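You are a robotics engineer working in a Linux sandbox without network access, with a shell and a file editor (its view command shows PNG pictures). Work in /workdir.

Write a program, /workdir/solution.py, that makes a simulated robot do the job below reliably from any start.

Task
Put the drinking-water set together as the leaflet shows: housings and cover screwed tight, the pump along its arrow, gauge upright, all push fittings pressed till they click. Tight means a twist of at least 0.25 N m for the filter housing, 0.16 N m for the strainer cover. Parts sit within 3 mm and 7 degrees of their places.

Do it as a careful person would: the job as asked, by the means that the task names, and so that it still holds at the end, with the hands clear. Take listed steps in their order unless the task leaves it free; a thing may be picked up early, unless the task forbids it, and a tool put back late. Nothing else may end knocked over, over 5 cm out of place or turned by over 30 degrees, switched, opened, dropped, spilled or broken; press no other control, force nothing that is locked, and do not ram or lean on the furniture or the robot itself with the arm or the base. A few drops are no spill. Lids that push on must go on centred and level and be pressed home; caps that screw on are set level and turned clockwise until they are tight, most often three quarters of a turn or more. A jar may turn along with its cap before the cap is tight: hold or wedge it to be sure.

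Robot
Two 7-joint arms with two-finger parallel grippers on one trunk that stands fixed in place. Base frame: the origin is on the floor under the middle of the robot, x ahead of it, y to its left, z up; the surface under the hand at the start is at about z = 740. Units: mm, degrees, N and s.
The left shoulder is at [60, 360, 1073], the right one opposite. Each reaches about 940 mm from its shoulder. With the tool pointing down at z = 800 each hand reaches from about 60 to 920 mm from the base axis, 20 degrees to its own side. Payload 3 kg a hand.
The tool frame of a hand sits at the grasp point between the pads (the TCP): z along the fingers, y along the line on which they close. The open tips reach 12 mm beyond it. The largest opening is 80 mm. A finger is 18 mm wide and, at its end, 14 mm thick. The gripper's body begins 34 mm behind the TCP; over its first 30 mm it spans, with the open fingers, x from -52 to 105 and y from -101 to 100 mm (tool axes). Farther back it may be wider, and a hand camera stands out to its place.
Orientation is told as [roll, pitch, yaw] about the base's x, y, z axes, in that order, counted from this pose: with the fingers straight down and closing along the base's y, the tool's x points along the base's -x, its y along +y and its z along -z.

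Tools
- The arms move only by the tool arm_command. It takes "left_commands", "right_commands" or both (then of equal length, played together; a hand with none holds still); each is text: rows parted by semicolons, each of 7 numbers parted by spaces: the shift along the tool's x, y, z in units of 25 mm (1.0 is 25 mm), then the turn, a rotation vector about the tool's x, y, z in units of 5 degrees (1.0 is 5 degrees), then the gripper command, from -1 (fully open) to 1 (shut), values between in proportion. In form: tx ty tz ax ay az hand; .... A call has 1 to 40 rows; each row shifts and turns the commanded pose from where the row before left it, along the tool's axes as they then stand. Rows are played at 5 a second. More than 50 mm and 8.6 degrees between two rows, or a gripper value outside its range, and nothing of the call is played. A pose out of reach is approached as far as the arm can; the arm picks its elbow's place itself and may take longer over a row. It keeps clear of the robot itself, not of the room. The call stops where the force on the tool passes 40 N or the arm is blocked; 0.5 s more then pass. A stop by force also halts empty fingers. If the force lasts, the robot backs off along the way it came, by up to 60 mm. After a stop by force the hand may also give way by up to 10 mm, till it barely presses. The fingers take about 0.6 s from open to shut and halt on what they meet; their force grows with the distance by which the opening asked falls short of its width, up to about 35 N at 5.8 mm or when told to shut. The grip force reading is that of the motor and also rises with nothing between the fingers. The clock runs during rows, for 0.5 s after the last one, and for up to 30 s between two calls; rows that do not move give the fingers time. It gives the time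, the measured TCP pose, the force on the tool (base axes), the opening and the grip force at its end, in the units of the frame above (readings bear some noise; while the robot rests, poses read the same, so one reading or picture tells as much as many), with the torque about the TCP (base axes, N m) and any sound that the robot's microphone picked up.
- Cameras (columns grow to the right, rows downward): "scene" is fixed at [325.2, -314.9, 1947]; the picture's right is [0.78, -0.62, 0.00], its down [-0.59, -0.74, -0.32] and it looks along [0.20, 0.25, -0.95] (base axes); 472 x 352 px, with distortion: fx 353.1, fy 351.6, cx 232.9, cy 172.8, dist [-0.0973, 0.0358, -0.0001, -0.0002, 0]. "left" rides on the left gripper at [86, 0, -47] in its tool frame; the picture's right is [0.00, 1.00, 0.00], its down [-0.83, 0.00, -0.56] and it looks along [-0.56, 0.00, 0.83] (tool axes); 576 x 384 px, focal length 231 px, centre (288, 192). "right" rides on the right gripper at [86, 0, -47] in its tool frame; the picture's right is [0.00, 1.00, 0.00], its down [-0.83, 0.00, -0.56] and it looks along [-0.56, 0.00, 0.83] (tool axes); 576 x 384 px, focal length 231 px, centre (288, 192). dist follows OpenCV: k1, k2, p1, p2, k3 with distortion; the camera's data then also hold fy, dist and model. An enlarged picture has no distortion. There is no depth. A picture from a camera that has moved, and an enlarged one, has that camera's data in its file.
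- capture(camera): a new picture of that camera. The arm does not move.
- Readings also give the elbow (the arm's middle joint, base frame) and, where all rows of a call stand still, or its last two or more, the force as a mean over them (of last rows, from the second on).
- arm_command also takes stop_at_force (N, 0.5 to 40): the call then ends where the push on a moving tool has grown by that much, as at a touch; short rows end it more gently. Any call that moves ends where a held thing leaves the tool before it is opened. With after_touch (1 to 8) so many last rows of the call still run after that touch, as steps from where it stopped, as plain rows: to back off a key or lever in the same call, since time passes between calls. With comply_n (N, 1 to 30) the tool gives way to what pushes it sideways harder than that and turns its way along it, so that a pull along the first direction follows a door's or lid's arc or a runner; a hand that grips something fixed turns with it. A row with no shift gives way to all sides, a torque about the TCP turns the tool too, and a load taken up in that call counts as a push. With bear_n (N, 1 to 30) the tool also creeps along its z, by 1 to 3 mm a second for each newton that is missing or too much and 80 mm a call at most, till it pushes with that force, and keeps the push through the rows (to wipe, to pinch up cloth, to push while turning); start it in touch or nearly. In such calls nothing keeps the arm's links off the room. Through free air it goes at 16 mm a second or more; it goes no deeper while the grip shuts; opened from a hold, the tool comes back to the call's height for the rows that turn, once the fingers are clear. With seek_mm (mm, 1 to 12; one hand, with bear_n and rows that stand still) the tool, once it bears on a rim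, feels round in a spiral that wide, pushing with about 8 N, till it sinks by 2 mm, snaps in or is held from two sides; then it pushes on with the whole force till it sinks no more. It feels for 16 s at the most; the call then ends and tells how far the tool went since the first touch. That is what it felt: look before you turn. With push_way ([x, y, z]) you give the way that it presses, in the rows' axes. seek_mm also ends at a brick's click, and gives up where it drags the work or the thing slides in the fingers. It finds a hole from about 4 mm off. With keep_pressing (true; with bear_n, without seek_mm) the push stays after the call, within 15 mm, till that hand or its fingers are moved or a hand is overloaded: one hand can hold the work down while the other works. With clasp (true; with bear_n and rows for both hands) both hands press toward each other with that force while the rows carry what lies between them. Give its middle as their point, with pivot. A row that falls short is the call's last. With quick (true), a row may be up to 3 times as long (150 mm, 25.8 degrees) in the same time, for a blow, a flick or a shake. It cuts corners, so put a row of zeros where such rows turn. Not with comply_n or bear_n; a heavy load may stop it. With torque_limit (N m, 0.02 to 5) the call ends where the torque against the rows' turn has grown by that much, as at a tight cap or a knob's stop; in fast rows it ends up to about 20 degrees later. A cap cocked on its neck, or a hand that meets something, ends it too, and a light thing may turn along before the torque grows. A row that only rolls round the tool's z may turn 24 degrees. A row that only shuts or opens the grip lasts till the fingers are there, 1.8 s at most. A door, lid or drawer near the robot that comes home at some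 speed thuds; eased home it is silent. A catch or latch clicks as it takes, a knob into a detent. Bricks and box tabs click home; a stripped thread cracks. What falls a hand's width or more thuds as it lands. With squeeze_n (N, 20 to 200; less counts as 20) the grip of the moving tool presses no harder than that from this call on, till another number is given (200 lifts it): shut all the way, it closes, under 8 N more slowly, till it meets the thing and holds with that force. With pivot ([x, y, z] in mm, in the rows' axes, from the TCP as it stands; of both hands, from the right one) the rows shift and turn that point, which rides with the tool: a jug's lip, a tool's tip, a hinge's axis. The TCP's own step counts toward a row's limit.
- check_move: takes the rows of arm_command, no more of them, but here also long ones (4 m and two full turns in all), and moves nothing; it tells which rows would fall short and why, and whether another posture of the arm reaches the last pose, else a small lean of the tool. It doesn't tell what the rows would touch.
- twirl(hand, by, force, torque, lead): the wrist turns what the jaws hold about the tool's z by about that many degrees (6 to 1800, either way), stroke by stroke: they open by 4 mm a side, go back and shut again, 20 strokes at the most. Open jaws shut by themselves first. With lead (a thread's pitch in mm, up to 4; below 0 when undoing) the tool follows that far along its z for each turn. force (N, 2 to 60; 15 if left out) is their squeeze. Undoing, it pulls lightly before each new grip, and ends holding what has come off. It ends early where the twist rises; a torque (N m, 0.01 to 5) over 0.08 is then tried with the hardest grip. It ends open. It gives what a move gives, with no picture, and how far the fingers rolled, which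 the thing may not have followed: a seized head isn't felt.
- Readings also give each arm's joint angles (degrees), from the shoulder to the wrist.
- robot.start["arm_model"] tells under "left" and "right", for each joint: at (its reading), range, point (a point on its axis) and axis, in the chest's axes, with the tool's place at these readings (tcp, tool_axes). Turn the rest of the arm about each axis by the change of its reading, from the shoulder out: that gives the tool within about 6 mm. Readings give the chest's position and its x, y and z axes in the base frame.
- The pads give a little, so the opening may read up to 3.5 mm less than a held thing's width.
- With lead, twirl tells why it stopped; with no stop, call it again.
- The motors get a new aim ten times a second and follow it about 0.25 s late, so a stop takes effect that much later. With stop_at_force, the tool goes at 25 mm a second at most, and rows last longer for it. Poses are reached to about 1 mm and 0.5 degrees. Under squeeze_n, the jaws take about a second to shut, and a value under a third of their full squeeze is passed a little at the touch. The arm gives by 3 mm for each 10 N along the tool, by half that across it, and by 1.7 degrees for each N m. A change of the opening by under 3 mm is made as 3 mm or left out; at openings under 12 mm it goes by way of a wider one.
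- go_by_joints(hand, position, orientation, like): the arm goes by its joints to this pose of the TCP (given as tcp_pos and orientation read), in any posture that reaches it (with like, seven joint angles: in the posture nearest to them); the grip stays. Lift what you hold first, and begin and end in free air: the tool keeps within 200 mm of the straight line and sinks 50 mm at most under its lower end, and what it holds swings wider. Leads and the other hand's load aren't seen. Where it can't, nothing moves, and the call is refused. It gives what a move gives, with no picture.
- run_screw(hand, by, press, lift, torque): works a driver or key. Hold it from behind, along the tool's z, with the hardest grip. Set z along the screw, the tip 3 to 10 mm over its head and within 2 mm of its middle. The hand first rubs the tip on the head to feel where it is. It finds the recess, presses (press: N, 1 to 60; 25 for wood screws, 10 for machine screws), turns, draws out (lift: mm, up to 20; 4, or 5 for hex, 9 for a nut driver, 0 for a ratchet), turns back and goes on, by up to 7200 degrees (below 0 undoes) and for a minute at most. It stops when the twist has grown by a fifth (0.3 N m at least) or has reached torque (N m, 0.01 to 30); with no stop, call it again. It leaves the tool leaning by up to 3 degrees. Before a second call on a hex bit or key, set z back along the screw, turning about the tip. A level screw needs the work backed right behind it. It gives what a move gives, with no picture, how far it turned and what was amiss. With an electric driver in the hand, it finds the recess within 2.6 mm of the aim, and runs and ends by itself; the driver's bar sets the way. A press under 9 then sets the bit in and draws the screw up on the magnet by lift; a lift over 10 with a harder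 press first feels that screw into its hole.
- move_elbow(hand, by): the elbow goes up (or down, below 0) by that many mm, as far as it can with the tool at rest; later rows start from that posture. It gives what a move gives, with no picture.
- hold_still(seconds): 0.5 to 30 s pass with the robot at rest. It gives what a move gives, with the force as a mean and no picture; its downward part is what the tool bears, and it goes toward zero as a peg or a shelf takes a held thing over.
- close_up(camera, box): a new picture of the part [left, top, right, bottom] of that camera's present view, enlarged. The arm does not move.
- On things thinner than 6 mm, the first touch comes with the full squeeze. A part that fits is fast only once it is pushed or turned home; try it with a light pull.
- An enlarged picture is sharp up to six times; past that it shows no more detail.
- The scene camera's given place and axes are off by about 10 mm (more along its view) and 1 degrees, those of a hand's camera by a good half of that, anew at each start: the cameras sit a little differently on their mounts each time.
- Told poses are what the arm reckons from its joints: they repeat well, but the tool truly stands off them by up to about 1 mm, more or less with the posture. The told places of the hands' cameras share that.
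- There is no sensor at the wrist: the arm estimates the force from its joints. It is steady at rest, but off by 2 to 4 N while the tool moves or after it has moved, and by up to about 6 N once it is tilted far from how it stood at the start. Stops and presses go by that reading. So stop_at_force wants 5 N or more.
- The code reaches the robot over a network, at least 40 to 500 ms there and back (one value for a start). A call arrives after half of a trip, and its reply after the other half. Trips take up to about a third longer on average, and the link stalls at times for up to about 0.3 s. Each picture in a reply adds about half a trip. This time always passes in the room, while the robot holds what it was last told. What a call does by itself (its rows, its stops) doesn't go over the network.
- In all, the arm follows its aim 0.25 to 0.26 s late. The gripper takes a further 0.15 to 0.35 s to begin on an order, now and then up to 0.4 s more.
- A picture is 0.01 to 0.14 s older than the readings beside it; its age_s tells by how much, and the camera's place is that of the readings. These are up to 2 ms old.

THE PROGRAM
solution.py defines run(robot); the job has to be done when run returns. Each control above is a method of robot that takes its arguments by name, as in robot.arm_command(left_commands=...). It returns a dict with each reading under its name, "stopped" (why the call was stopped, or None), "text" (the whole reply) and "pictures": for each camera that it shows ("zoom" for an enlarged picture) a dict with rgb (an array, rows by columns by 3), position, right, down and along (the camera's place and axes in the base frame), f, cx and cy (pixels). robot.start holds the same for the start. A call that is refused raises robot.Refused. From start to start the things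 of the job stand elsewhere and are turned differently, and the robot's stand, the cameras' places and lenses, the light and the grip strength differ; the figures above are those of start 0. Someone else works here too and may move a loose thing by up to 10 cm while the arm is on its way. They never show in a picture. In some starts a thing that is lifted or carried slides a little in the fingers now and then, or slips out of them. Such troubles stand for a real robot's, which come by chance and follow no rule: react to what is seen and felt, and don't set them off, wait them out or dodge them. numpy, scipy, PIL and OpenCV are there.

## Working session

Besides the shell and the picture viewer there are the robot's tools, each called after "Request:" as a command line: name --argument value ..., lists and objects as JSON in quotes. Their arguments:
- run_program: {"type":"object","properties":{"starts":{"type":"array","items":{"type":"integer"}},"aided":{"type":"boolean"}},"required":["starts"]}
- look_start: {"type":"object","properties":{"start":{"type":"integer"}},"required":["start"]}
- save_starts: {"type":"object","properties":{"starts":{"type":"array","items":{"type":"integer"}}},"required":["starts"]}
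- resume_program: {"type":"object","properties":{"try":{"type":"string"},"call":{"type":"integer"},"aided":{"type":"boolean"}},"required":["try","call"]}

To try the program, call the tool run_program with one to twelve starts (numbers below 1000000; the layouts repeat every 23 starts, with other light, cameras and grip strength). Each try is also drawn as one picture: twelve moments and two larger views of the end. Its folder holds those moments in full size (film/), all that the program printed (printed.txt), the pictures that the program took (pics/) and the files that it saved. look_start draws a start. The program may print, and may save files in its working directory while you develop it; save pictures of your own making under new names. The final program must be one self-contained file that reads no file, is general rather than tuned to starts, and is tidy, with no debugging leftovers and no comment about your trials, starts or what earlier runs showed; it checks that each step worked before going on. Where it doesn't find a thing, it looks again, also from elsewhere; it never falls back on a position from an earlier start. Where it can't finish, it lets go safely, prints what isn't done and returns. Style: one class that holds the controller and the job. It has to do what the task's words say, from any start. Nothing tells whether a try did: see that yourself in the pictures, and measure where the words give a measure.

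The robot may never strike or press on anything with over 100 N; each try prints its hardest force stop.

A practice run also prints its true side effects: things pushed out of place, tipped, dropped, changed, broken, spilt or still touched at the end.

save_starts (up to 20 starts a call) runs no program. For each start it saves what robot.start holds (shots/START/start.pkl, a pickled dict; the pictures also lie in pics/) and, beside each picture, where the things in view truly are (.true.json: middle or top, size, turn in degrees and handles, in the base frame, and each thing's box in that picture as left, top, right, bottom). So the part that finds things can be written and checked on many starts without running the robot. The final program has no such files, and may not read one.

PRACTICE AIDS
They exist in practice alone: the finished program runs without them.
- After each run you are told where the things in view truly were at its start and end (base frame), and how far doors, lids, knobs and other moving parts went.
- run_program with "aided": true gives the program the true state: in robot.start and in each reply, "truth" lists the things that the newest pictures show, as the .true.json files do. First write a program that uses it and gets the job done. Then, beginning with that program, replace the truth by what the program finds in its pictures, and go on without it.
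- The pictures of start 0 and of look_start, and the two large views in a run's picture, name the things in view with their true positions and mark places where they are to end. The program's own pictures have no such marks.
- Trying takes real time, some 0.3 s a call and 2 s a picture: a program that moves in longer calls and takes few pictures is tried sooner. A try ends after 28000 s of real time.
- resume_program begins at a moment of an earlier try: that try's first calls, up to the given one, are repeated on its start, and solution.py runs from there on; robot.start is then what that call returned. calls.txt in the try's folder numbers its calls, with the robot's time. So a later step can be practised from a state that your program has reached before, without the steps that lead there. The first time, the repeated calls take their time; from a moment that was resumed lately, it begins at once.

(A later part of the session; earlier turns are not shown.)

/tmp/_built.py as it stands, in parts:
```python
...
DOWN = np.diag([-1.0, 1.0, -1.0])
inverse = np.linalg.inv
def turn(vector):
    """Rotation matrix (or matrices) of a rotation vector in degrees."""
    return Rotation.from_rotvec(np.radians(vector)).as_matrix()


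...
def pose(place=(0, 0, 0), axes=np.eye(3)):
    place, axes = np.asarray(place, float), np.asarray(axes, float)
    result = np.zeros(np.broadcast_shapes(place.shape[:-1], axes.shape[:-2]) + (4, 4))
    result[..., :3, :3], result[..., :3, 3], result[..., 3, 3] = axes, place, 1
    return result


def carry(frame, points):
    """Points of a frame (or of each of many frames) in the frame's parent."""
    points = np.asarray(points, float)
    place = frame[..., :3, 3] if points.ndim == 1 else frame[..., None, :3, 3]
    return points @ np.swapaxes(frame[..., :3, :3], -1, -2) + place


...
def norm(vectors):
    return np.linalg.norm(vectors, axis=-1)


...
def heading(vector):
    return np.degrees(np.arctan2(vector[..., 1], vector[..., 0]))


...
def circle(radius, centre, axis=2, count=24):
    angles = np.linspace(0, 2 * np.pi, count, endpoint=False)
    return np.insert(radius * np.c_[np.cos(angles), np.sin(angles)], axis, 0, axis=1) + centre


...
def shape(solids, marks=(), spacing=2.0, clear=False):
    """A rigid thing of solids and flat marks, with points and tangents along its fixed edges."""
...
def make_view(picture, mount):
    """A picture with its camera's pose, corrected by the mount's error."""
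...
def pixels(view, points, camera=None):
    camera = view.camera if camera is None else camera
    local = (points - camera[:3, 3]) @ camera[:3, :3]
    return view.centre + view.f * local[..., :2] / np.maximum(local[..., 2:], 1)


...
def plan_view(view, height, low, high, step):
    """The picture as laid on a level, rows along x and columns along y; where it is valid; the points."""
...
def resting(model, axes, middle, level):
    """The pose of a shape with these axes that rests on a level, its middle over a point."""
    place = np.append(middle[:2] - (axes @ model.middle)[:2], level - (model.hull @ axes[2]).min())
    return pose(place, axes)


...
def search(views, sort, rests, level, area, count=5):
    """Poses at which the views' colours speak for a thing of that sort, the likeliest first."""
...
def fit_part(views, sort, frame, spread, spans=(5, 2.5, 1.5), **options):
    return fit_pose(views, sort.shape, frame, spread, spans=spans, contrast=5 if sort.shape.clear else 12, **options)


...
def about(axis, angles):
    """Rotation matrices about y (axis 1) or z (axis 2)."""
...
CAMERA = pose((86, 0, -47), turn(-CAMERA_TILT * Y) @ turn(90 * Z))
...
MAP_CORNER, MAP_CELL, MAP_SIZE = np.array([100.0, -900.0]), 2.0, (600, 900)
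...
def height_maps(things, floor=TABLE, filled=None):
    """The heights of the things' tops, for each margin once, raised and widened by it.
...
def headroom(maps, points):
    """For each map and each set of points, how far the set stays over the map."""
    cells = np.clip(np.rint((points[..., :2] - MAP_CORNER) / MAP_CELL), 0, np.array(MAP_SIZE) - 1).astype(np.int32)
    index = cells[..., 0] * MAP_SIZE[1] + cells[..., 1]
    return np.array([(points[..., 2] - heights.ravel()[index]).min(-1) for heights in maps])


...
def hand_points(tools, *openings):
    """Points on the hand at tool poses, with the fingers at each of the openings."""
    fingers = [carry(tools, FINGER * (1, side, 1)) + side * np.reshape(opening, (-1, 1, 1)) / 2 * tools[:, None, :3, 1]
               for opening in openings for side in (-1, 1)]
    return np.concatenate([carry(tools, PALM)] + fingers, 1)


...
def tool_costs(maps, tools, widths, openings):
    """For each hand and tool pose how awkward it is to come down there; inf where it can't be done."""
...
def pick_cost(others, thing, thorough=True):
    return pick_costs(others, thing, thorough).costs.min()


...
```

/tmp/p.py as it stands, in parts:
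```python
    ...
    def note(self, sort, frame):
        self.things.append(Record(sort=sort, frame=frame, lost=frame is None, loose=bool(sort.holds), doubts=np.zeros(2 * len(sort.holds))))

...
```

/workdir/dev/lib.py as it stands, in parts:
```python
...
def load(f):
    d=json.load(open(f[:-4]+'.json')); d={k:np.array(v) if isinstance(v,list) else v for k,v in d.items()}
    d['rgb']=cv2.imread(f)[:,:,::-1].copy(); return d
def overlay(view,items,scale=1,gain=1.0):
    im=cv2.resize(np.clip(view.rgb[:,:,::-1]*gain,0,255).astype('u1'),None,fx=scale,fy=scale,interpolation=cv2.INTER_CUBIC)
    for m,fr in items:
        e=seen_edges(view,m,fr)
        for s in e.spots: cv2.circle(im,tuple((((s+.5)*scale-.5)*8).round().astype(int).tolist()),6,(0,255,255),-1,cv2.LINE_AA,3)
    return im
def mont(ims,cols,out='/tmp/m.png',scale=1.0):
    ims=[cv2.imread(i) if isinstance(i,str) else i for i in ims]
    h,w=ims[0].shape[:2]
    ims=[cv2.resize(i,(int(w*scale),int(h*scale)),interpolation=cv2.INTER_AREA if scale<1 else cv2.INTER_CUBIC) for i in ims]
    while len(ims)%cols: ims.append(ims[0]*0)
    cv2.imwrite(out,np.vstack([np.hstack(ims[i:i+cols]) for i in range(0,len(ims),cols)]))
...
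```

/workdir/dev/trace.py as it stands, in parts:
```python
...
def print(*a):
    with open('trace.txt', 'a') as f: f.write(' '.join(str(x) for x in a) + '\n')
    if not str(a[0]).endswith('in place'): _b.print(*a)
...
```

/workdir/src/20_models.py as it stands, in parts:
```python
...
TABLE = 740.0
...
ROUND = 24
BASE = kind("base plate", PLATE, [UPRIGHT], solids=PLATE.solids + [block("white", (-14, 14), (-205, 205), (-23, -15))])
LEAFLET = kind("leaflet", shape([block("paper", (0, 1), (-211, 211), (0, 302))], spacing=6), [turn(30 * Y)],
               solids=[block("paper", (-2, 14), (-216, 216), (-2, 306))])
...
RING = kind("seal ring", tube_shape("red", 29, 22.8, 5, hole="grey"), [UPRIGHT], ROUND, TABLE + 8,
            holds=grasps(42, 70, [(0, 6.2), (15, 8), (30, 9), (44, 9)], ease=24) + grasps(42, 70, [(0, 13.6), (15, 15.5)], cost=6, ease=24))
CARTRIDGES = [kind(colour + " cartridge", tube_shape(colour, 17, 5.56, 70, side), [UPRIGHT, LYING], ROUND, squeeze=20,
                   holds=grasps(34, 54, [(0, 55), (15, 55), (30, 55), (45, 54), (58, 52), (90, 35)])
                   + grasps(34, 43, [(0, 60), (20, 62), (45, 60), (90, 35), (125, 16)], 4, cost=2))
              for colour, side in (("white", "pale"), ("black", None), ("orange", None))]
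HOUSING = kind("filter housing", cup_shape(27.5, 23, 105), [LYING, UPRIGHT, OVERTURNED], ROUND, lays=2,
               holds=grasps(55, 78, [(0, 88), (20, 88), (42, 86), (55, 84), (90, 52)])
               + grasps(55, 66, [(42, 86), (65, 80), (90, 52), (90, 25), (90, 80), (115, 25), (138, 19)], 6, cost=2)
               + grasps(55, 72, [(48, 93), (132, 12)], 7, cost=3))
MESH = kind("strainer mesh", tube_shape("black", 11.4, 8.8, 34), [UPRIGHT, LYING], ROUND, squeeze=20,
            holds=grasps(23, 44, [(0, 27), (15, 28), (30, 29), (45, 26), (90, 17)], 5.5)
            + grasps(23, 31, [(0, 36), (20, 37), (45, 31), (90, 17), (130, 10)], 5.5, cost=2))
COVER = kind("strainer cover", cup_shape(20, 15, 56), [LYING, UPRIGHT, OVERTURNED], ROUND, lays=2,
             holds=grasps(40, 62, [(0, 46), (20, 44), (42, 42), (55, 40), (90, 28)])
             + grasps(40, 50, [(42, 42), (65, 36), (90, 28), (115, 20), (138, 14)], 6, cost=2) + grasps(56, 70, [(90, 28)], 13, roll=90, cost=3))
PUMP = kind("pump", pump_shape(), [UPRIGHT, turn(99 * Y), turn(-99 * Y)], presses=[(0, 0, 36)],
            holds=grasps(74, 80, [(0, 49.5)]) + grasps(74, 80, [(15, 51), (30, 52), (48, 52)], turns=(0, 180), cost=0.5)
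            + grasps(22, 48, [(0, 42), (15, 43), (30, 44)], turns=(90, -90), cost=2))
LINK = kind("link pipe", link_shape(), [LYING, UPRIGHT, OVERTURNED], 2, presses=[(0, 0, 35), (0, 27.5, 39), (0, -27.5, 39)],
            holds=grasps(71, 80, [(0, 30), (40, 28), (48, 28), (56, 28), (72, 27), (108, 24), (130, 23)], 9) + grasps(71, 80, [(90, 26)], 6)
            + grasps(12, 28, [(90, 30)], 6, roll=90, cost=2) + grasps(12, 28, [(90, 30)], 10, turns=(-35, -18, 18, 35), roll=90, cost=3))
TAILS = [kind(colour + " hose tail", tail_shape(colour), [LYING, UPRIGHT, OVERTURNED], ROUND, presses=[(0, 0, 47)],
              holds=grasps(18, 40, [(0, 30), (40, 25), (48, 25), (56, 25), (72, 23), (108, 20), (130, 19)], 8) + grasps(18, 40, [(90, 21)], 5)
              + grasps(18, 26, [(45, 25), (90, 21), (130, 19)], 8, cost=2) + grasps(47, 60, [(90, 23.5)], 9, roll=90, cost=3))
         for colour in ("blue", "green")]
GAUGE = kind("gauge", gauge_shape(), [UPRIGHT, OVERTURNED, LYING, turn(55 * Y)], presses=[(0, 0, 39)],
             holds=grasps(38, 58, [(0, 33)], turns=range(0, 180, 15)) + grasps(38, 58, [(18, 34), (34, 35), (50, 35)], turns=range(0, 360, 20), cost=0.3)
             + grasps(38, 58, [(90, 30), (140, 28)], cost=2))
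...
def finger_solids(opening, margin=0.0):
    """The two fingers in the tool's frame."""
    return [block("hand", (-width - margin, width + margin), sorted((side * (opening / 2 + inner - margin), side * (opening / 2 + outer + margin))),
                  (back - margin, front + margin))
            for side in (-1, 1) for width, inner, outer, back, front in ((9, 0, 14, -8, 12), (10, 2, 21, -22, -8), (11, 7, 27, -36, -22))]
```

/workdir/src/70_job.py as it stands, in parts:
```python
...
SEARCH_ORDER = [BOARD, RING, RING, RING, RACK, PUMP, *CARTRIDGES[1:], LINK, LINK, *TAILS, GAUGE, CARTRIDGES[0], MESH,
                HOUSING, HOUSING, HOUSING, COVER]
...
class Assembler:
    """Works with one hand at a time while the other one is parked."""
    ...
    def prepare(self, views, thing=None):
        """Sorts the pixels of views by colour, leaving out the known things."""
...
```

```bash
cd /workdir && python3 - <<'E'
import sys; sys.path.insert(0,'dev')
from lib import *
fs=sorted(glob.glob('runs/040_start19/pics/0[0-9][0-9]_*.png'))[3:]
print(fs)
mont([fs[i] for i in (1,2,3,4,8,9)],3,scale=1.0)
E
grep -h "calibrate" runs/0{35,39}*/printed.txt | cut -c1-50; cat runs/040_start19/calls.txt | tr '\n' ';'
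```

```text
['runs/040_start19/pics/003_right.png', 'runs/040_start19/pics/006_right.png', 'runs/040_start19/pics/008_right.png', 'runs/040_start19/pics/010_right.png', 'runs/040_start19/pics/014_right.png', 'runs/040_start19/pics/016_right.png', 'runs/040_start19/pics/019_right.png', 'runs/040_start19/pics/021_right.png', 'runs/040_start19/pics/025_left.png', 'runs/040_start19/pics/028_left.png', 'runs/040_start19/pics/030_left.png']
  calibrate 7 (np.float64(0.5565645135027226), arr
  calibrate 7 (np.float64(0.5181828901229166), arr
  calibrate 7 (np.float64(0.5378683243207277), arr
  calibrate 7 (np.float64(0.5705839582522474), arr
  calibrate 7 (np.float64(0.578637624862312), arra
  calibrate 7 (np.float64(0.5179928750799265), arr
  calibrate 7 (np.float64(0.5481850686439707), arr
  calibrate 7 (np.float64(0.5577942317947828), arr
  calibrate 7 (np.float64(0.4848018686242037), arr
  calibrate 7 (np.float64(0.5573898080873938), arr
  calibrate 7 (np.float64(0.573547175373144), arra
  calibrate 5 (np.float64(0.5322672709559545), arr
  calibrate 7 (np.float64(0.4849819549048053), arr
  calibrate 7 (np.float64(0.49144225463107827), ar
  calibrate 7 (np.float64(0.5698204725240255), arr
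  calibrate 7 (np.float64(0.5954788385225728), arr
  calibrate 7 (np.float64(0.5027506366856639), arr
  calibrate 6 (np.float64(0.49556096966463287), ar
  calibrate 7 (np.float64(0.4899392286842972), arr
  calibrate 7 (np.float64(0.5444200856077234), arr
1 2.1 s go_by_joints;2 4.6 s go_by_joints;3 4.8 s capture;4 8.5 s go_by_joints;5 8.7 s capture;6 10.9 s go_by_joints;7 11.1 s capture;8 12.7 s go_by_joints;9 12.8 s capture;10 14.4 s go_by_joints;11 15.3 s arm_command;12 15.4 s capture;13 18.5 s go_by_joints;14 18.7 s capture;15 23.4 s go_by_joints;16 23.5 s capture;17 25.9 s go_by_joints;18 26.1 s capture;19 30.5 s go_by_joints;20 33.4 s go_by_joints;21 33.6 s capture;22 36.1 s go_by_joints;23 36.3 s capture;24 38.6 s go_by_joints;25 38.7 s capture;
```

View /tmp/m.png

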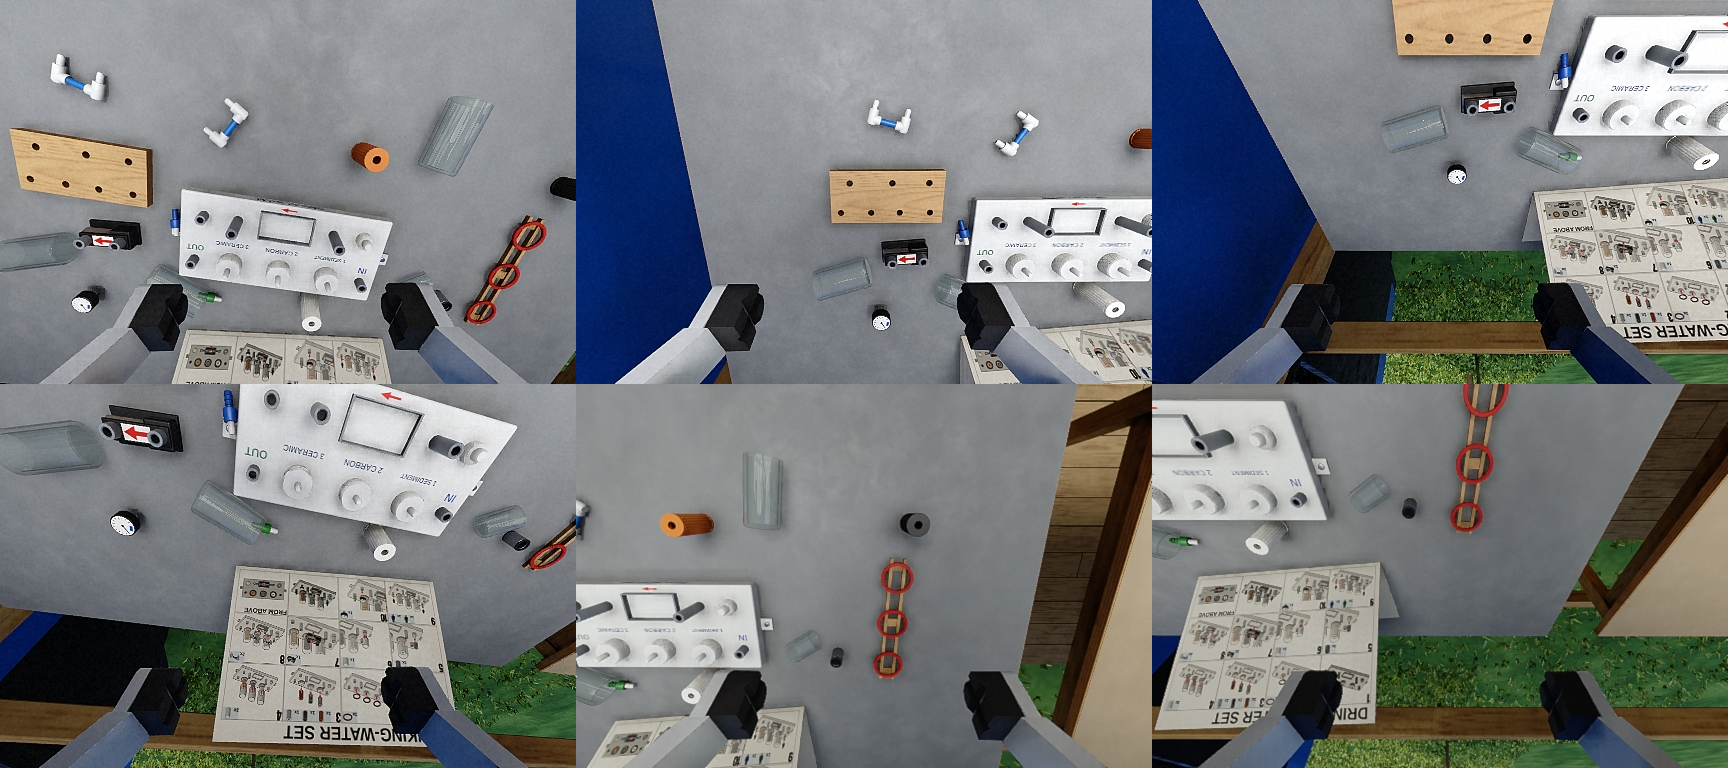

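```bash
cd /workdir && cat runs/03[5-9]*/printed.txt runs/040*/trace.txt | grep "match " | grep -v None | sed 's/^ *match //' | awk '{n=$1; i=2; if ($2 !~ /^[0-9]/) {n=n"_"$2; i=3; if ($3 !~ /^[0-9]/) {n=n"_"$3;i=4}}; print n, $i, $(i+1), $(i+2)}' > /tmp/ms.txt; python3 - <<'E'
import collections,numpy as np
d=collections.defaultdict(list)
for l in open('/tmp/ms.txt'):
    n,a,b,c=l.split(); d[n].append((float(a),float(b),c))
for n,v in d.items():
    t=sorted([x[:2] for x in v if x[2]=='True'],key=lambda x:x[0]+x[1]); f=sorted([x[:2] for x in v if x[2]!='True'],key=lambda x:-x[0]-x[1])
    print(n,len(t),'low true',t[:5],'| high false',f[:8])
E
timeout 1500 python3 dev/sim.py 11 14 15 16 > /tmp/s1.txt 2>&1 &
timeout 1500 python3 dev/sim.py 17 21 22 7 4 > /tmp/s2.txt 2>&1; wait; cat /tmp/s1.txt /tmp/s2.txt
```

```text
board 17 low true [(0.95, 0.6), (0.94, 0.61), (0.9, 0.66), (0.94, 0.65), (0.92, 0.69)] | high false []
seal_ring 57 low true [(0.14, 0.65), (0.16, 0.64), (0.62, 0.48), (0.55, 0.57), (0.51, 0.61)] | high false []
rack 16 low true [(0.28, 0.55), (0.35, 0.5), (0.4, 0.51), (0.41, 0.51), (0.28, 0.64)] | high false [(0.18, 0.58), (0.23, 0.51)]
pump 19 low true [(0.43, 0.32), (0.4, 0.38), (0.4, 0.43), (0.43, 0.41), (0.4, 0.45)] | high false [(0.85, 0.11), (0.74, 0.06), (0.6, 0.19), (0.72, 0.07), (0.6, 0.09)]
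black_cartridge 18 low true [(0.65, 0.56), (0.81, 0.56), (0.78, 0.61), (0.85, 0.55), (0.87, 0.54)] | high false []
orange_cartridge 17 low true [(0.46, 0.61), (0.45, 0.63), (0.49, 0.6), (0.41, 0.7), (0.39, 0.74)] | high false []
link_pipe 43 low true [(0.36, 0.35), (0.31, 0.43), (0.42, 0.39), (0.42, 0.45), (0.36, 0.51)] | high false []
blue_hose_tail 17 low true [(0.28, 0.43), (0.31, 0.45), (0.46, 0.37), (0.38, 0.46), (0.53, 0.36)] | high false [(0.37, 0.16)]
green_hose_tail 31 low true [(0.31, 0.48), (0.47, 0.34), (0.49, 0.39), (0.52, 0.38), (0.52, 0.4)] | high false [(0.63, 0.31), (0.54, 0.3)]
gauge 17 low true [(0.26, 0.43), (0.34, 0.4), (0.41, 0.41), (0.38, 0.45), (0.37, 0.46)] | high false []
white_cartridge 17 low true [(0.43, 0.57), (0.45, 0.56), (0.6, 0.42), (0.55, 0.47), (0.37, 0.65)] | high false []
strainer_mesh 16 low true [(0.72, 0.51), (0.8, 0.45), (0.79, 0.47), (0.73, 0.54), (0.73, 0.55)] | high false []
filter_housing 58 low true [(0.45, 0.26), (0.49, 0.3), (0.51, 0.33), (0.57, 0.32), (0.54, 0.35)] | high false [(0.44, 0.36), (0.42, 0.34), (0.37, 0.3), (0.34, 0.32), (0.38, 0.17), (0.44, 0.08)]
strainer_cover 16 low true [(0.83, 0.29), (0.88, 0.24), (0.85, 0.29), (0.84, 0.32), (0.88, 0.31)] | high false []
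11 20s  || seri:L0>0(21) seri:R0>0(8). fiho:R35h>55l(5). fiho:R0>0(8) stco:L0>15h(10) lipi:R50h>40l(5). lipi:R50h>40l(5). blta:R0>0(7)
14 42s  || fiho:R35h>55l(7). fiho:L0>0(9) FAIL pupu[ 954. -329.] blta:R0>0(10)
15 21s  || fiho:L25h>25h(10) FAIL fiho[837.  45.] lipi:R0>0(9) blta:R15h>0(12)
16 20s  || fiho:R25h>65l(10). skew16 fiho:R44lr>48h(11). lipi:R0>0(10) blta:L0>15h(10) skew22 grta:R34h>56l(11).
17 12s  || seri:L15h>15h(20) seri:R15h>15h(8). skew9 fiho:R48h>42l(7). stco:L25l>65h(8). blta:R50h>40l(7).
21 23s  stco:R25l>25l(12) || fiho:R48h>42l(5). fiho:R0>0(8) fiho:L46hr>42h(15) skew22 blta:L50h>40l(8). grta:R50h>40l(5).
22 16s  lipi:R0>0(14) stco:R25h>25h(10) || seri:L30h>30h(5). seri:L15h>15h(21) seri:R0>0(8). fiho:R35h>55l(5). fiho:L25h>25h(11) lipi:R34l>56h(6). blta:R0>0(8)
7 21s  || fiho:R35l>55h(5). fiho:R29hr>25h(13) lipi:R34h>56l(6). blta:L34h>56l(6). gaga:R0>0(16)
looking for the green hose tail
Traceback (most recent call last):
  File "/workdir/dev/sim.py", line 21, in <module>
    if not s.mount(st):
           ~~~~~~~^^^^
  File "/tmp/_built.py", line 1643, in mount
    self.seek(things[0])
    ~~~~~~~~~^^^^^^^^^^^
  File "/tmp/_built.py", line 1355, in seek
    views += self.prepare(self.overview(hand, self.plates[hand][:3, 3]), thing)
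                          ~~~~~~~~~~~~~^^^^^^^^^^^^^^^^^^^^^^^^^^^^^^^^
  File "/tmp/_built.py", line 1279, in overview
    self.go(tool, 80.0)
    ~~~~~~~^^^^^^^^^^^^
  File "/tmp/_built.py", line 1188, in go
    openings = [self.read("grip_width")] + [opening] * (opening is not None)
                ~~~~~~~~~^^^^^^^^^^^^^^
  File "/tmp/_built.py", line 1146, in read
    return np.array(self.now[f"{self.hand}_{name}"])
                    ~~~~~~~~^^^^^^^^^^^^^^^^^^^^^^^
KeyError: 'left_grip_width'
```

```bash
cd /workdir && cat > /tmp/tb.py <<'E'
import sys; sys.path.insert(0,'dev')
from lib import *
ims=[]
for d in ['040_start11','040_start14','040_start15','040_start16','040_start17','040_start21','039_start10','039_start8']:
    st=pickle.load(open(sorted(glob.glob('runs/%s/state*.pkl'%d))[0],'rb')); P=st['plates']['right'][:3,3]
    fs=sorted(glob.glob('runs/%s/pics/0[0-3][0-9]_*t.png'%d))[2:]
    tot=0;cnt=0
    for f in fs[:16]:
        h='left' if 'left' in f else 'right'
        v=make_view(load(f),st['mounts'][h])
        if v.camera[2,3]<1060: continue
        v.blockers=[(finger_solids(80,3),v.told@inverse(CAMERA))]
        pl,ok,_=plan_view(v,TABLE,(P[0]-600,P[1]-900),(P[0]+600,P[1]+900),3.0)
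        tot=tot+pl[:400,:600]*ok[:400,:600,None];cnt=cnt+ok[:400,:600,None]
    im=np.uint8(tot/np.maximum(cnt,1))[:,:,::-1].copy()
    cv2.rectangle(im,(int((900-690)/3),int((600-410)/3)),(int((900+690)/3),int((600+420)/3)),(0,255,255),1)
    cv2.putText(im,'%s %s'%(d,P[:2].round()),(5,20),0,.6,(0,0,255),2)
    ims.append(im)
mont(ims,3)
E
python3 /tmp/tb.py
```

```text
(no output)
```

View /tmp/m.png

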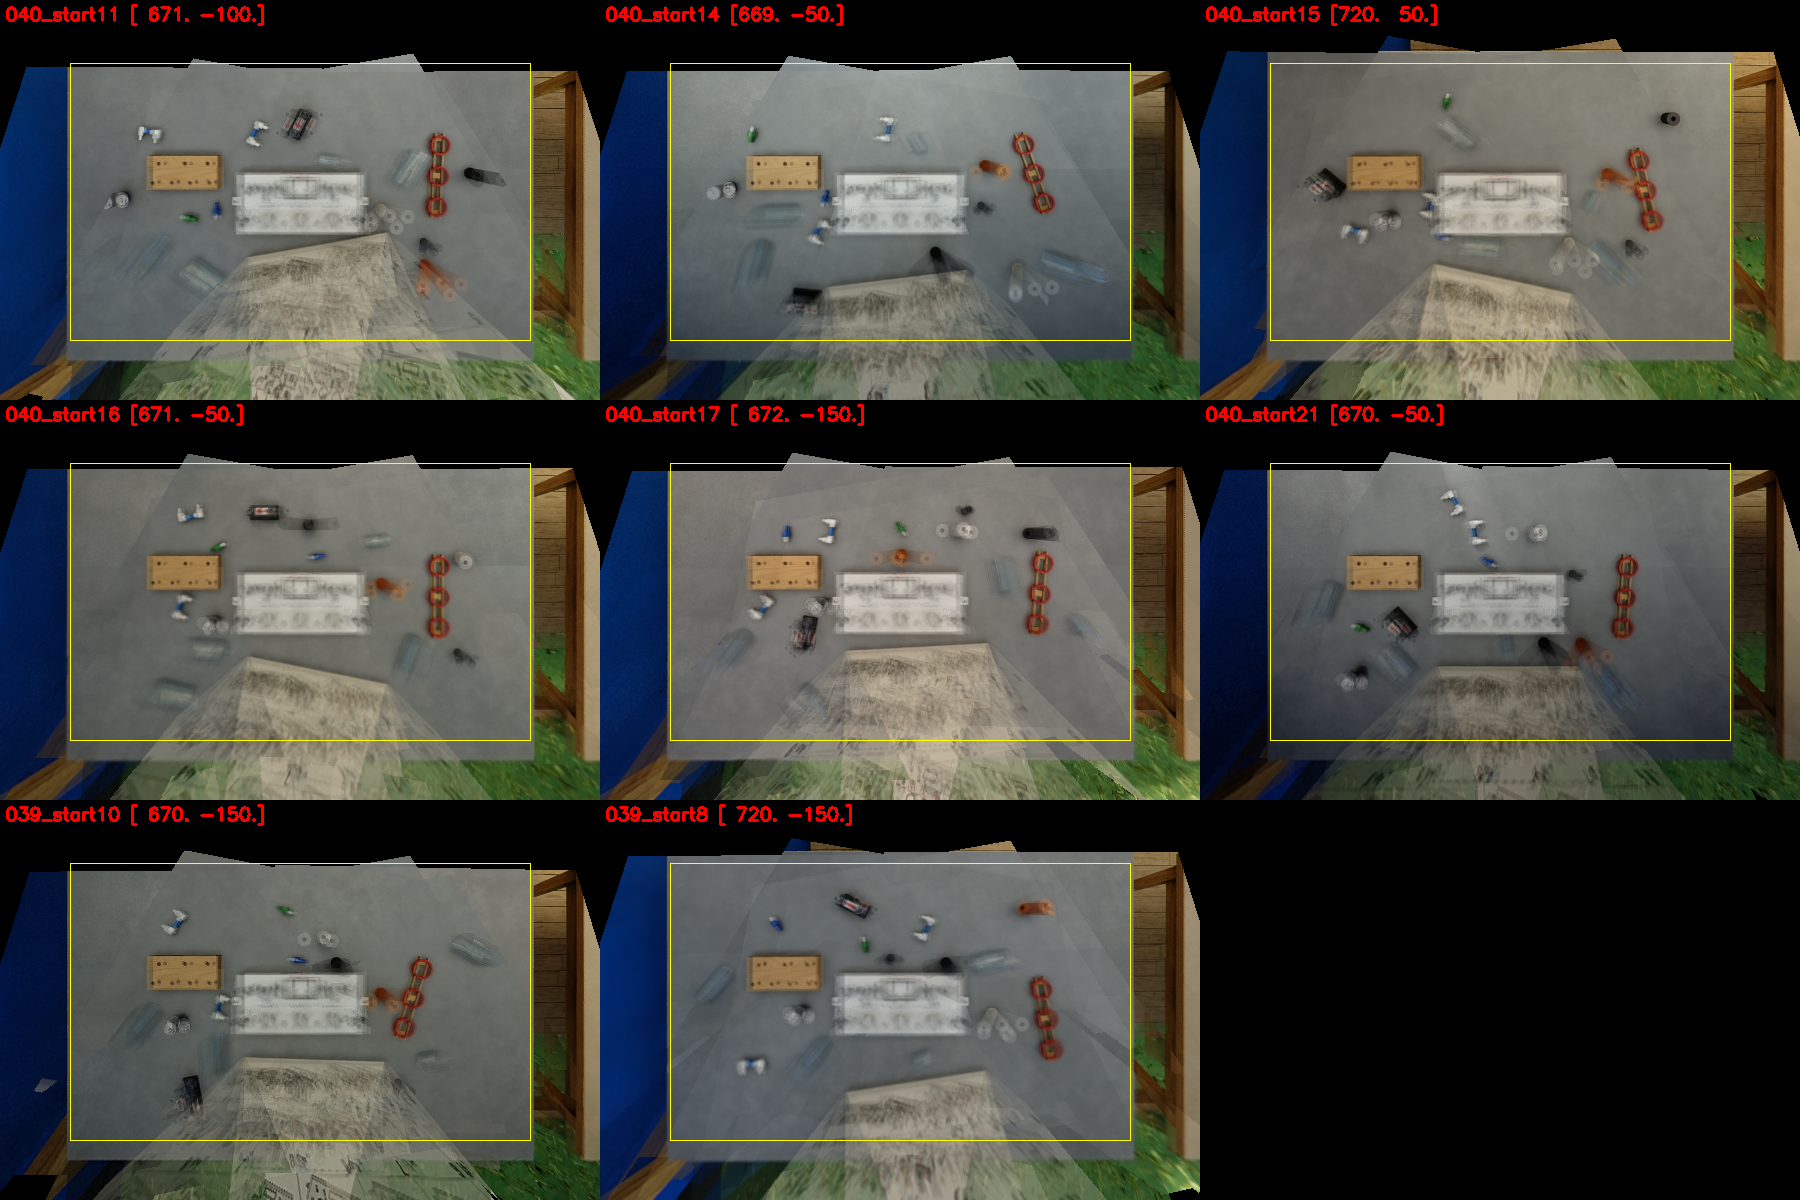

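```bash
cd /workdir && ls runs/039_start10/pics | grep png | tr '\n' ' '; sed -n 54,70p runs/039_start10/printed.txt | cut -c1-200; cat > dev/replay.py <<'E'
"""helpers to replay searches on a run's pictures"""
import sys; sys.path.insert(0,'/workdir/dev')
from lib import *
K={k.name:k for k in [BASE,LEAFLET]+SEARCH_ORDER}
def state(d,n=None):
    fs=sorted(glob.glob('/workdir/runs/%s/state*.pkl'%d)); st=pickle.load(open(fs[0] if n is None else '/workdir/runs/%s/state%04d.pkl'%(d,n),'rb'))
    s=Assembler(Record(start={})); s.mounts,s.plates,s.bench=st['mounts'],st['plates'],st['bench']
    for name,fr,lost,loose in st['things']:
        s.note(K[name],fr); s.things[-1].lost,s.things[-1].loose=lost,loose
    return s
def view(s,f):
    h='left' if 'left' in f else 'right'
    v=make_view(load(f),s.mounts[h]); v.blockers=[(finger_solids(80,1.5),v.told@inverse(CAMERA))]; return v
def pics(d,lo=1,hi=9999): return [f for f in sorted(glob.glob('/workdir/runs/%s/pics/*t.png'%d)) if lo<=int(os.path.basename(f).split('_')[0])<=hi]
def fr(f): return '%s ax%s yaw%.0f'%(f[:3,3].round(1),np.round(f[:3,2]*100),heading(f[:3,0]))
E
cat > /tmp/t.py <<'E'
import sys; sys.path.insert(0,'/workdir/dev')
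from replay import *
s=state('039_start10'); th=[t for t in s.things if t.sort is PUMP][0]
fs=pics('039_start10',50,60); print(fs)
V=s.prepare([view(s,f) for f in fs[:2]],th)
hits=search(V,PUMP,PUMP.rests,TABLE,s.bench)
ims=[]
for h in hits:
    f=fit_part(V,PUMP,h.frame,(3,3,.3,.2,.2,5),(6,3),guesses=100); print(round(h.share,2),round(h.gain),round(f.score,2),fr(f.frame))
for v in V:
    c=pixels(v,hits[0].frame[:3,3]).astype(int); o=overlay(v,[(PUMP.shape,hits[0].frame)],4); ims.append(o[4*c[1]-240:4*c[1]+160,4*c[0]-300:4*c[0]+300])
    for k in (7,6,1):
        o=cv2.resize(np.uint8((v.colours[k]+1)*127*v.free),None,fx=4,fy=4); ims.append(cv2.cvtColor(o[4*c[1]-240:4*c[1]+160,4*c[0]-300:4*c[0]+300],cv2.COLOR_GRAY2BGR))
mont(ims,4,scale=.7)
E
python3 /tmp/t.py
```

```text
000_left.png 000_right.png 000_scene.png 003_right.png 006_right.png 008_right.png 011_right.png 013_right.png 016_right.png 018_right.png 021_right.png 025_left.png 028_left.png 030_left.png 033_left.png 035_left.png 039_zoom.png 050_right.png 052_right.png 055_zoom.png 065_right.png 067_right.png 070_right.png 072_right.png 075_right.png 077_right.png 079_right.png 082_right.png 084_right.png 088_right.png 090_right.png > shove t=94 c=41 pump right 38h open 80 by [-10.  -38.7   0. ]
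  fit pic17  score 0.54 n609 [ 0.3 -0.3 -0.2 -0.  -0.1  0.1]
  fit pic17  score 0.40 n671 [ 0.2 -0.2 -0.4 -0.  -0.1  0.1]
  > seek t=113 c=48 pump
looking for the pump
    > look_round t=113 c=48 [ 928.7 -481.1  740. ]
    match pump 0.60 0.19 False [ 927.8 -462.6  762.4] ax[-24. -96. -16.] yaw-104
    match pump 0.60 0.09 False [1057.1 -241.9  740. ] ax[  0.  -0. 100.] yaw179
    > look_round t=145 c=67 [1057.1 -241.9  740. ]
there is no room for the hand
> seek t=148 c=68 pump
looking for the pump
  > look_round t=148 c=68 [ 928.7 -481.1  740. ]
  match pump 0.74 0.06 False [1056.1 -219.9  740. ] ax[  0.   0. 100.] yaw-179
  > look_round t=154 c=72 [1056.1 -219.9  740. ]
stopped: there is no room for the hand
not done: seal ring, seal ring, seal ring, white cartridge, black cartridge, orange cartridge, filter housing, filter housing, filter housing, strainer mesh, strainer cover, pump, link pipe, link pipe
['/workdir/runs/039_start10/pics/050_right.png', '/workdir/runs/039_start10/pics/052_right.png']
0.64 3067 0.44 [ 938.8 -442.3  739.6] ax[  0.  -0. 100.] yaw-105
0.63 3657 0.21 [ 933.7 -421.4  762.4] ax[-26. -95. -15.] yaw-105
0.58 3408 0.22 [ 928.  -451.1  762.2] ax[ 26.  95. -16.] yaw-105
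0.5 503 0.1 [1067.  -240.3  740. ] ax[ -0.  -0. 100.] yaw136
0.41 1839 0.06 [ 882.3 -425.9  762.4] ax[ 77.  62. -16.] yaw39
0.4 418 0.03 [1058.1 -249.2  762.4] ax[-91.  37. -16.] yaw-22
```

View /tmp/m.png

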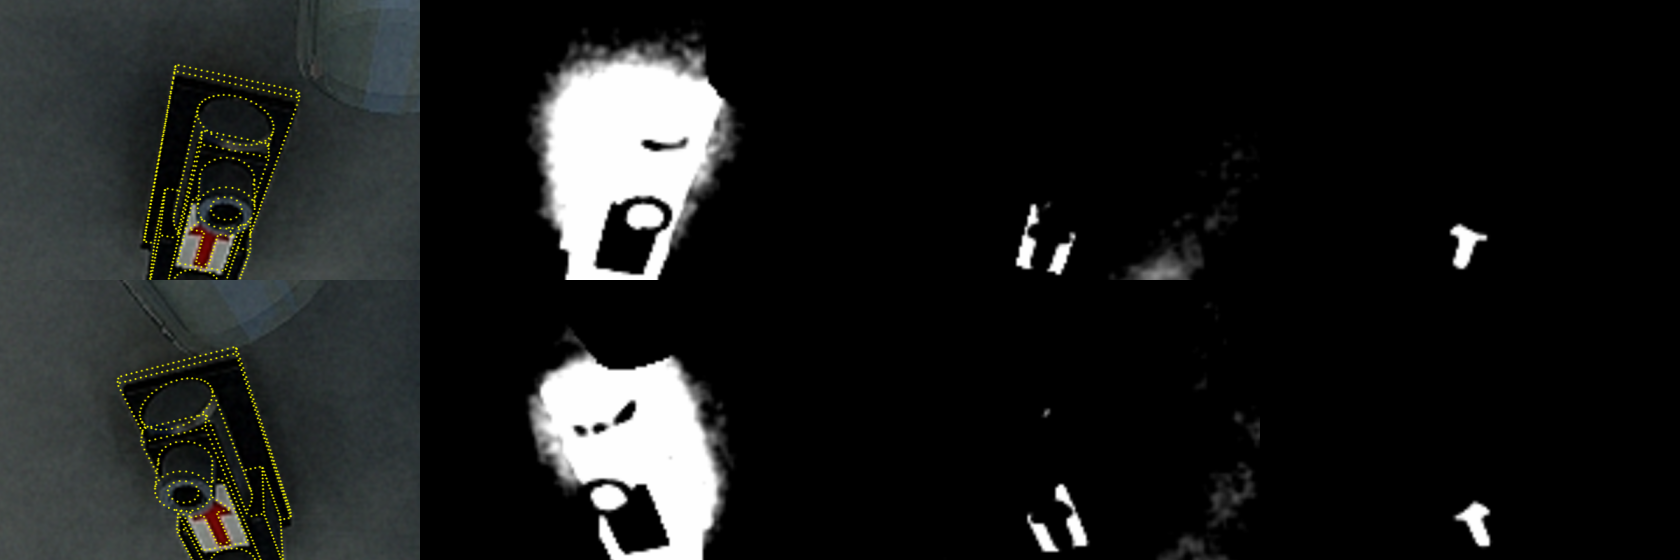

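```bash
cd /workdir && cat > /tmp/t.py <<'E'
import sys; sys.path.insert(0,'/workdir/dev')
from replay import *
s=state('039_start10'); th=[t for t in s.things if t.sort is PUMP][0]
for lo,hi in ((60,68),(85,91)):
  fs=pics('039_start10',lo,hi); print(fs)
  V=s.prepare([view(s,f) for f in fs[:2]],th)
  hits=search(V,PUMP,PUMP.rests,TABLE,s.bench)
  ims=[]
  for h in hits:
    f=fit_part(V,PUMP,h.frame,(3,3,.3,.2,.2,5),(6,3),guesses=100); g=fit_part(V,PUMP,h.frame,(5,5,.3,.2,.2,8),(10,5,3),guesses=500); print(round(h.share,2),round(h.gain),fr(h.frame),round(f.score,2),round(g.score,2),fr(g.frame))
for v in V:
    c=pixels(v,np.array([930,-470,760])).astype(int); o=overlay(v,[(PUMP.shape,hits[0].frame)],4); ims.append(o[4*c[1]-200:4*c[1]+200,4*c[0]-300:4*c[0]+300])
    for k in (7,6,1):
        o=cv2.resize(np.uint8((v.colours[k]+1)*100*v.free+50*v.free),None,fx=4,fy=4); ims.append(cv2.cvtColor(o[4*c[1]-200:4*c[1]+200,4*c[0]-300:4*c[0]+300],cv2.COLOR_GRAY2BGR))
mont(ims,4,scale=.7)
E
python3 /tmp/t.py
```

```text
['/workdir/runs/039_start10/pics/065_right.png', '/workdir/runs/039_start10/pics/067_right.png']
0.63 2060 [1025.6 -250.9  762.4] ax[ 89.  42. -16.] yaw25 0.04 0.04 [1030.5 -253.7  762.4] ax[ 87.  46. -16.] yaw28
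0.6 3863 [ 924.1 -463.3  762.4] ax[-21. -97. -16.] yaw-102 0.19 0.18 [ 924.3 -461.6  762.4] ax[-24. -96. -16.] yaw-105
0.6 1743 [1054.9 -239.4  740. ] ax[  0.   0. 100.] yaw-176 0.08 0.08 [1052.8 -242.   740. ] ax[  0.   0. 100.] yaw177
0.59 1973 [1021.3 -256.7  762.4] ax[ 71.  69. -16.] yaw44 0.04 0.09 [1033.5 -259.   762.4] ax[ 62.  77. -16.] yaw51
0.59 826 [1035.7 -209.2  762.4] ax[ 57. -81. -16.] yaw-55 0.03 0.04 [1042.8 -205.5  762.4] ax[ 53. -83. -16.] yaw-57
0.51 1369 [1054.9 -244.4  740. ] ax[  0.   0. 100.] yaw73 0.05 0.06 [1055.7 -239.4  740. ] ax[  0.   0. 100.] yaw78
['/workdir/runs/039_start10/pics/088_right.png', '/workdir/runs/039_start10/pics/090_right.png']
0.74 1544 [1055.9 -221.4  740. ] ax[  0.   0. 100.] yaw-178 0.06 0.06 [1056.2 -219.9  740. ] ax[  0.   0. 100.] yaw-179
0.69 2014 [1055.9 -238.4  740. ] ax[  0.   0. 100.] yaw-177 0.07 0.07 [1052.8 -243.   740. ] ax[  0.  -0. 100.] yaw177
0.66 2370 [1029.6 -253.4  762.4] ax[ 93.  32. -16.] yaw19 0.04 0.1 [1036.5 -249.5  762.4] ax[ 99.   0. -16.] yaw-0
0.63 830 [ 965.9 -243.4  740. ] ax[  0.   0. 100.] yaw-76 0.06 0.06 [ 966.6 -241.4  740. ] ax[ -0.  -0. 100.] yaw-74
0.62 2296 [1024.4 -259.6  762.4] ax[ 78.  61. -16.] yaw-142 0.05 0.05 [1023.9 -258.7  762.4] ax[ 81.  56. -16.] yaw-145
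0.56 1512 [1056.9 -245.4  740. ] ax[  0.   0. 100.] yaw74 0.06 0.07 [1065.7 -248.1  740. ] ax[ -0.   0. 100.] yaw75
```

View /tmp/m.png

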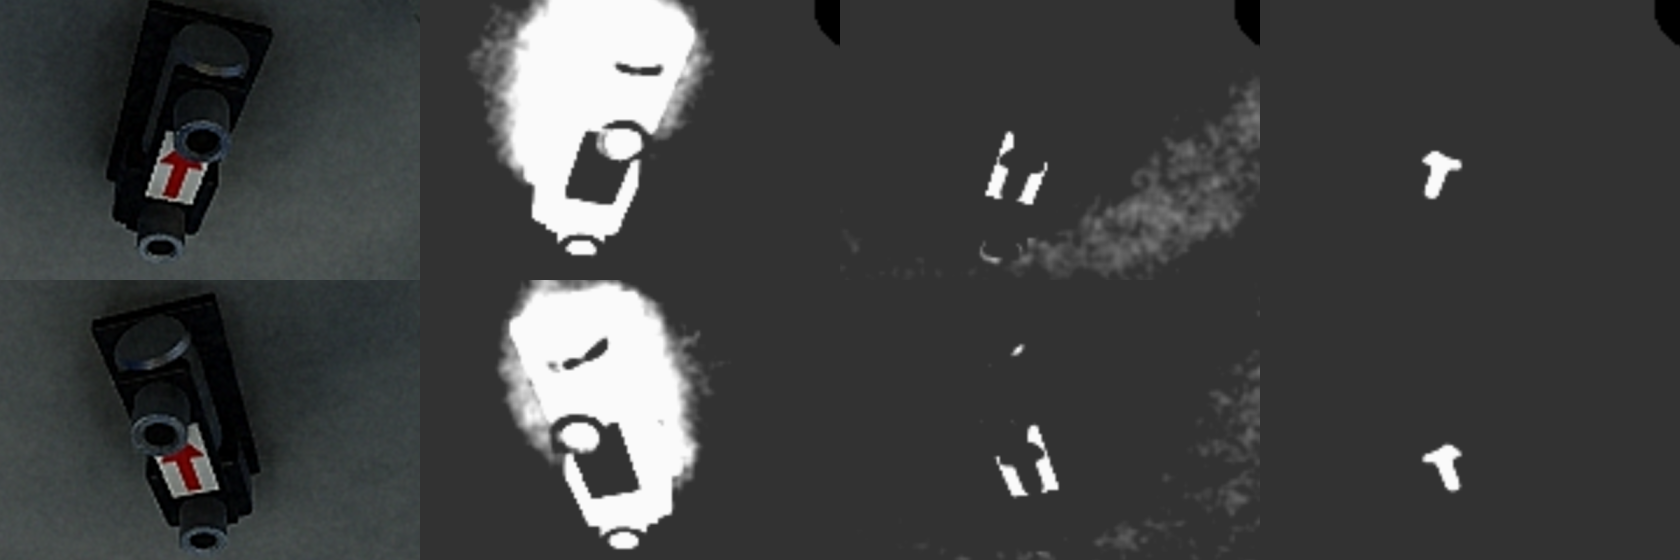

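```bash
cd /workdir && cat > dev/reach.py <<'E'
import sys; sys.path.insert(0,'/workdir/dev')
from lib import *
def reach(sort,rest,yaws):
    out=[]
    for yaw in yaws:
        lo,hi=700,980
        while hi-lo>4:
            m=(lo+hi)/2; f=resting(sort.shape,turn(yaw*Z)@rest,np.array([60+m,-360]),sort.level)
            if np.isfinite(pick_cost([],Record(sort=sort,frame=f))): lo=m
            else: hi=m
        out.append(int(lo))
    return out
if __name__=='__main__':
  for sort in [RING,CARTRIDGES[0],MESH,HOUSING,COVER,PUMP,LINK,TAILS[0],GAUGE]:
    if len(sys.argv)>1 and not any(a in sort.name for a in sys.argv[1:]): continue
    rest=sort.rests[0]
    print('%-16s'%sort.name,reach(sort,rest,[0] if sort.spins==ROUND and rest[2,2]>.9 else range(0,181,15)),flush=True)
E
time python3 dev/reach.py
```

```text
seal ring        [885]
white cartridge  [903]
strainer mesh    [896]
filter housing   [934, 931, 927, 920, 910, 888, 859, 888, 910, 920, 929, 931, 934]
strainer cover   [903, 903, 901, 905, 907, 907, 907, 907, 907, 905, 903, 903, 903]
pump             [899, 896, 890, 875, 870, 877, 879, 877, 870, 875, 890, 896, 899]
link pipe        [881, 879, 866, 859, 868, 879, 885, 885, 881, 872, 890, 894, 894]
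blue hose tail   [888, 890, 890, 883, 890, 890, 885, 890, 890, 890, 890, 888, 888]
gauge            [892, 892, 892, 892, 892, 892, 892, 892, 892, 892, 892, 892, 892]
real	0m56.816s
user	0m54.631s
sys	0m1.112s
```

```bash
cd /workdir && cat > dev/brute.py <<'E'
import sys; sys.path.insert(0,'/workdir/dev')
from lib import *
K={k.name:k for k in [BASE,LEAFLET]+SEARCH_ORDER}
def things(n): return [Record(sort=K[a],frame=f,lost=False,loose=bool(K[a].holds)) for a,f in pickle.load(open('/workdir/dev/found/%s.pkl'%n,'rb')) if f is not None]
def show(T,tools=(),out='/tmp/m.png',opening=66):
    m=height_maps(T)[0]; im=cv2.applyColorMap(np.uint8(np.clip((m-TABLE)*2.2,0,255)),cv2.COLORMAP_JET)
    im=cv2.resize(im,None,fx=2,fy=2)
    for t in tools:
        for p in hand_points(t[None],opening)[0]:
            if p[2]<TABLE+140: cv2.circle(im,(int(p[1]-MAP_CORNER[1]),int(p[0]-MAP_CORNER[0])),1,(255,255,255),-1)
    cv2.imwrite(out,im[200:1100,150:1650])
if __name__=='__main__':
    T=things(sys.argv[1]); p=np.array(eval(sys.argv[2]))
    th=min(T,key=lambda t:norm(carry(t.frame,t.sort.shape.middle)[:2]-p)); O=[t for t in T if t is not th and (not t.loose or len(sys.argv)>3)]
    print(th.sort.name,th.frame[:3,3],th.frame[:3,2]); maps=height_maps(O); own=height_maps([th],floor=0)[:1]
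    r=np.random.default_rng(0); N=150000
    P=np.c_[r.uniform(5,100,N),r.uniform(10,170,N),r.uniform(0,360,N),r.uniform(0,12,N),r.uniform(-32,32,N),r.integers(0,2,N)*180,r.uniform(62,80,N)]
    F=pose(axes=about(2,P[:,2]))@pose(np.c_[-P[:,3],0*P[:,0],P[:,0]],about(1,-P[:,1])@DOWN@about(2,P[:,5]))
    tools=th.frame@F; piv=pose(tools[:,:3,3]); tools=piv@pose(axes=about(2,P[:,4]))@inverse(piv)@tools
    ok=(tools[:,2,2]<-.2)&(abs(tools[:,2,1])<.65); tools,P=tools[ok],P[ok]
    c=tool_costs(maps,tools,P[:,6],P[:,6]); ok=np.isfinite(c).any(0); tools,P,c=tools[ok],P[ok],c[:,ok]
    ok=headroom(own,hand_points(tools,P[:,6]))[0]>0; tools,P,c=tools[ok],P[ok],c[:,ok]
    print(len(P),'height lean spin offset skew flip opening | roll')
    for i in np.argsort(abs(P[:,4]))[:25]: print(P[i].round(),round(np.degrees(np.arcsin(tools[i,2,1]))),c[:,i])
    show(T,tools[np.argsort(abs(P[:,4]))[:1]])
E
python3 dev/brute.py 3 931,-503; cp /tmp/m.png /tmp/m3.png; python3 dev/brute.py 15 837,-5; cat > /tmp/t.py <<'E'
import sys; sys.path.insert(0,'/workdir/dev')
from lib import *
mont(['/tmp/m3.png','/tmp/m.png'],1,scale=.8)
E
python3 /tmp/t.py
```

```text
filter housing [ 933.1  -452.    767.08] [-0.13 -0.99 -0.  ]
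9 height lean spin offset skew flip opening | roll
[72. 93. 28. 11.  8.  0. 76.] 28 [ inf 2.27]
[ 67.  92.  28.  11. -12. 180.  78.] -28 [ inf 2.08]
[ 45.  89.  27.  12. -12. 180.  75.] -27 [ inf 1.88]
[ 32. 100.  27.  12.  13.   0.  77.] 27 [ inf 2.97]
[ 93. 105.  26.  12.  15.   0.  69.] 26 [ inf 2.18]
[  8.  69.  22.   8. -25. 180.  75.] -22 [inf 2.7]
[ 96. 116.  22.   8.  28. 180.  76.] -22 [ inf 1.93]
[100. 107.  27.  11.  29.   0.  72.] 27 [ inf 1.84]
[  8.  53.  22.  12. -31.   0.  78.] 22 [ inf 2.01]
filter housing [836.6   45.37 767.9 ] [-0.07 -1.   -0.  ]
4 height lean spin offset skew flip opening | roll
[ 96.  40. 338.  11. -19.   0.  72.] -22 [ inf 5.02]
[ 89.  43. 345.   8. -19.   0.  73.] -15 [ inf 3.66]
[ 93.  57. 344.  11. -23. 180.  74.] 16 [ inf 4.48]
[ 24. 120. 357.  11.  23. 180.  80.] 3 [4.18  inf]
```

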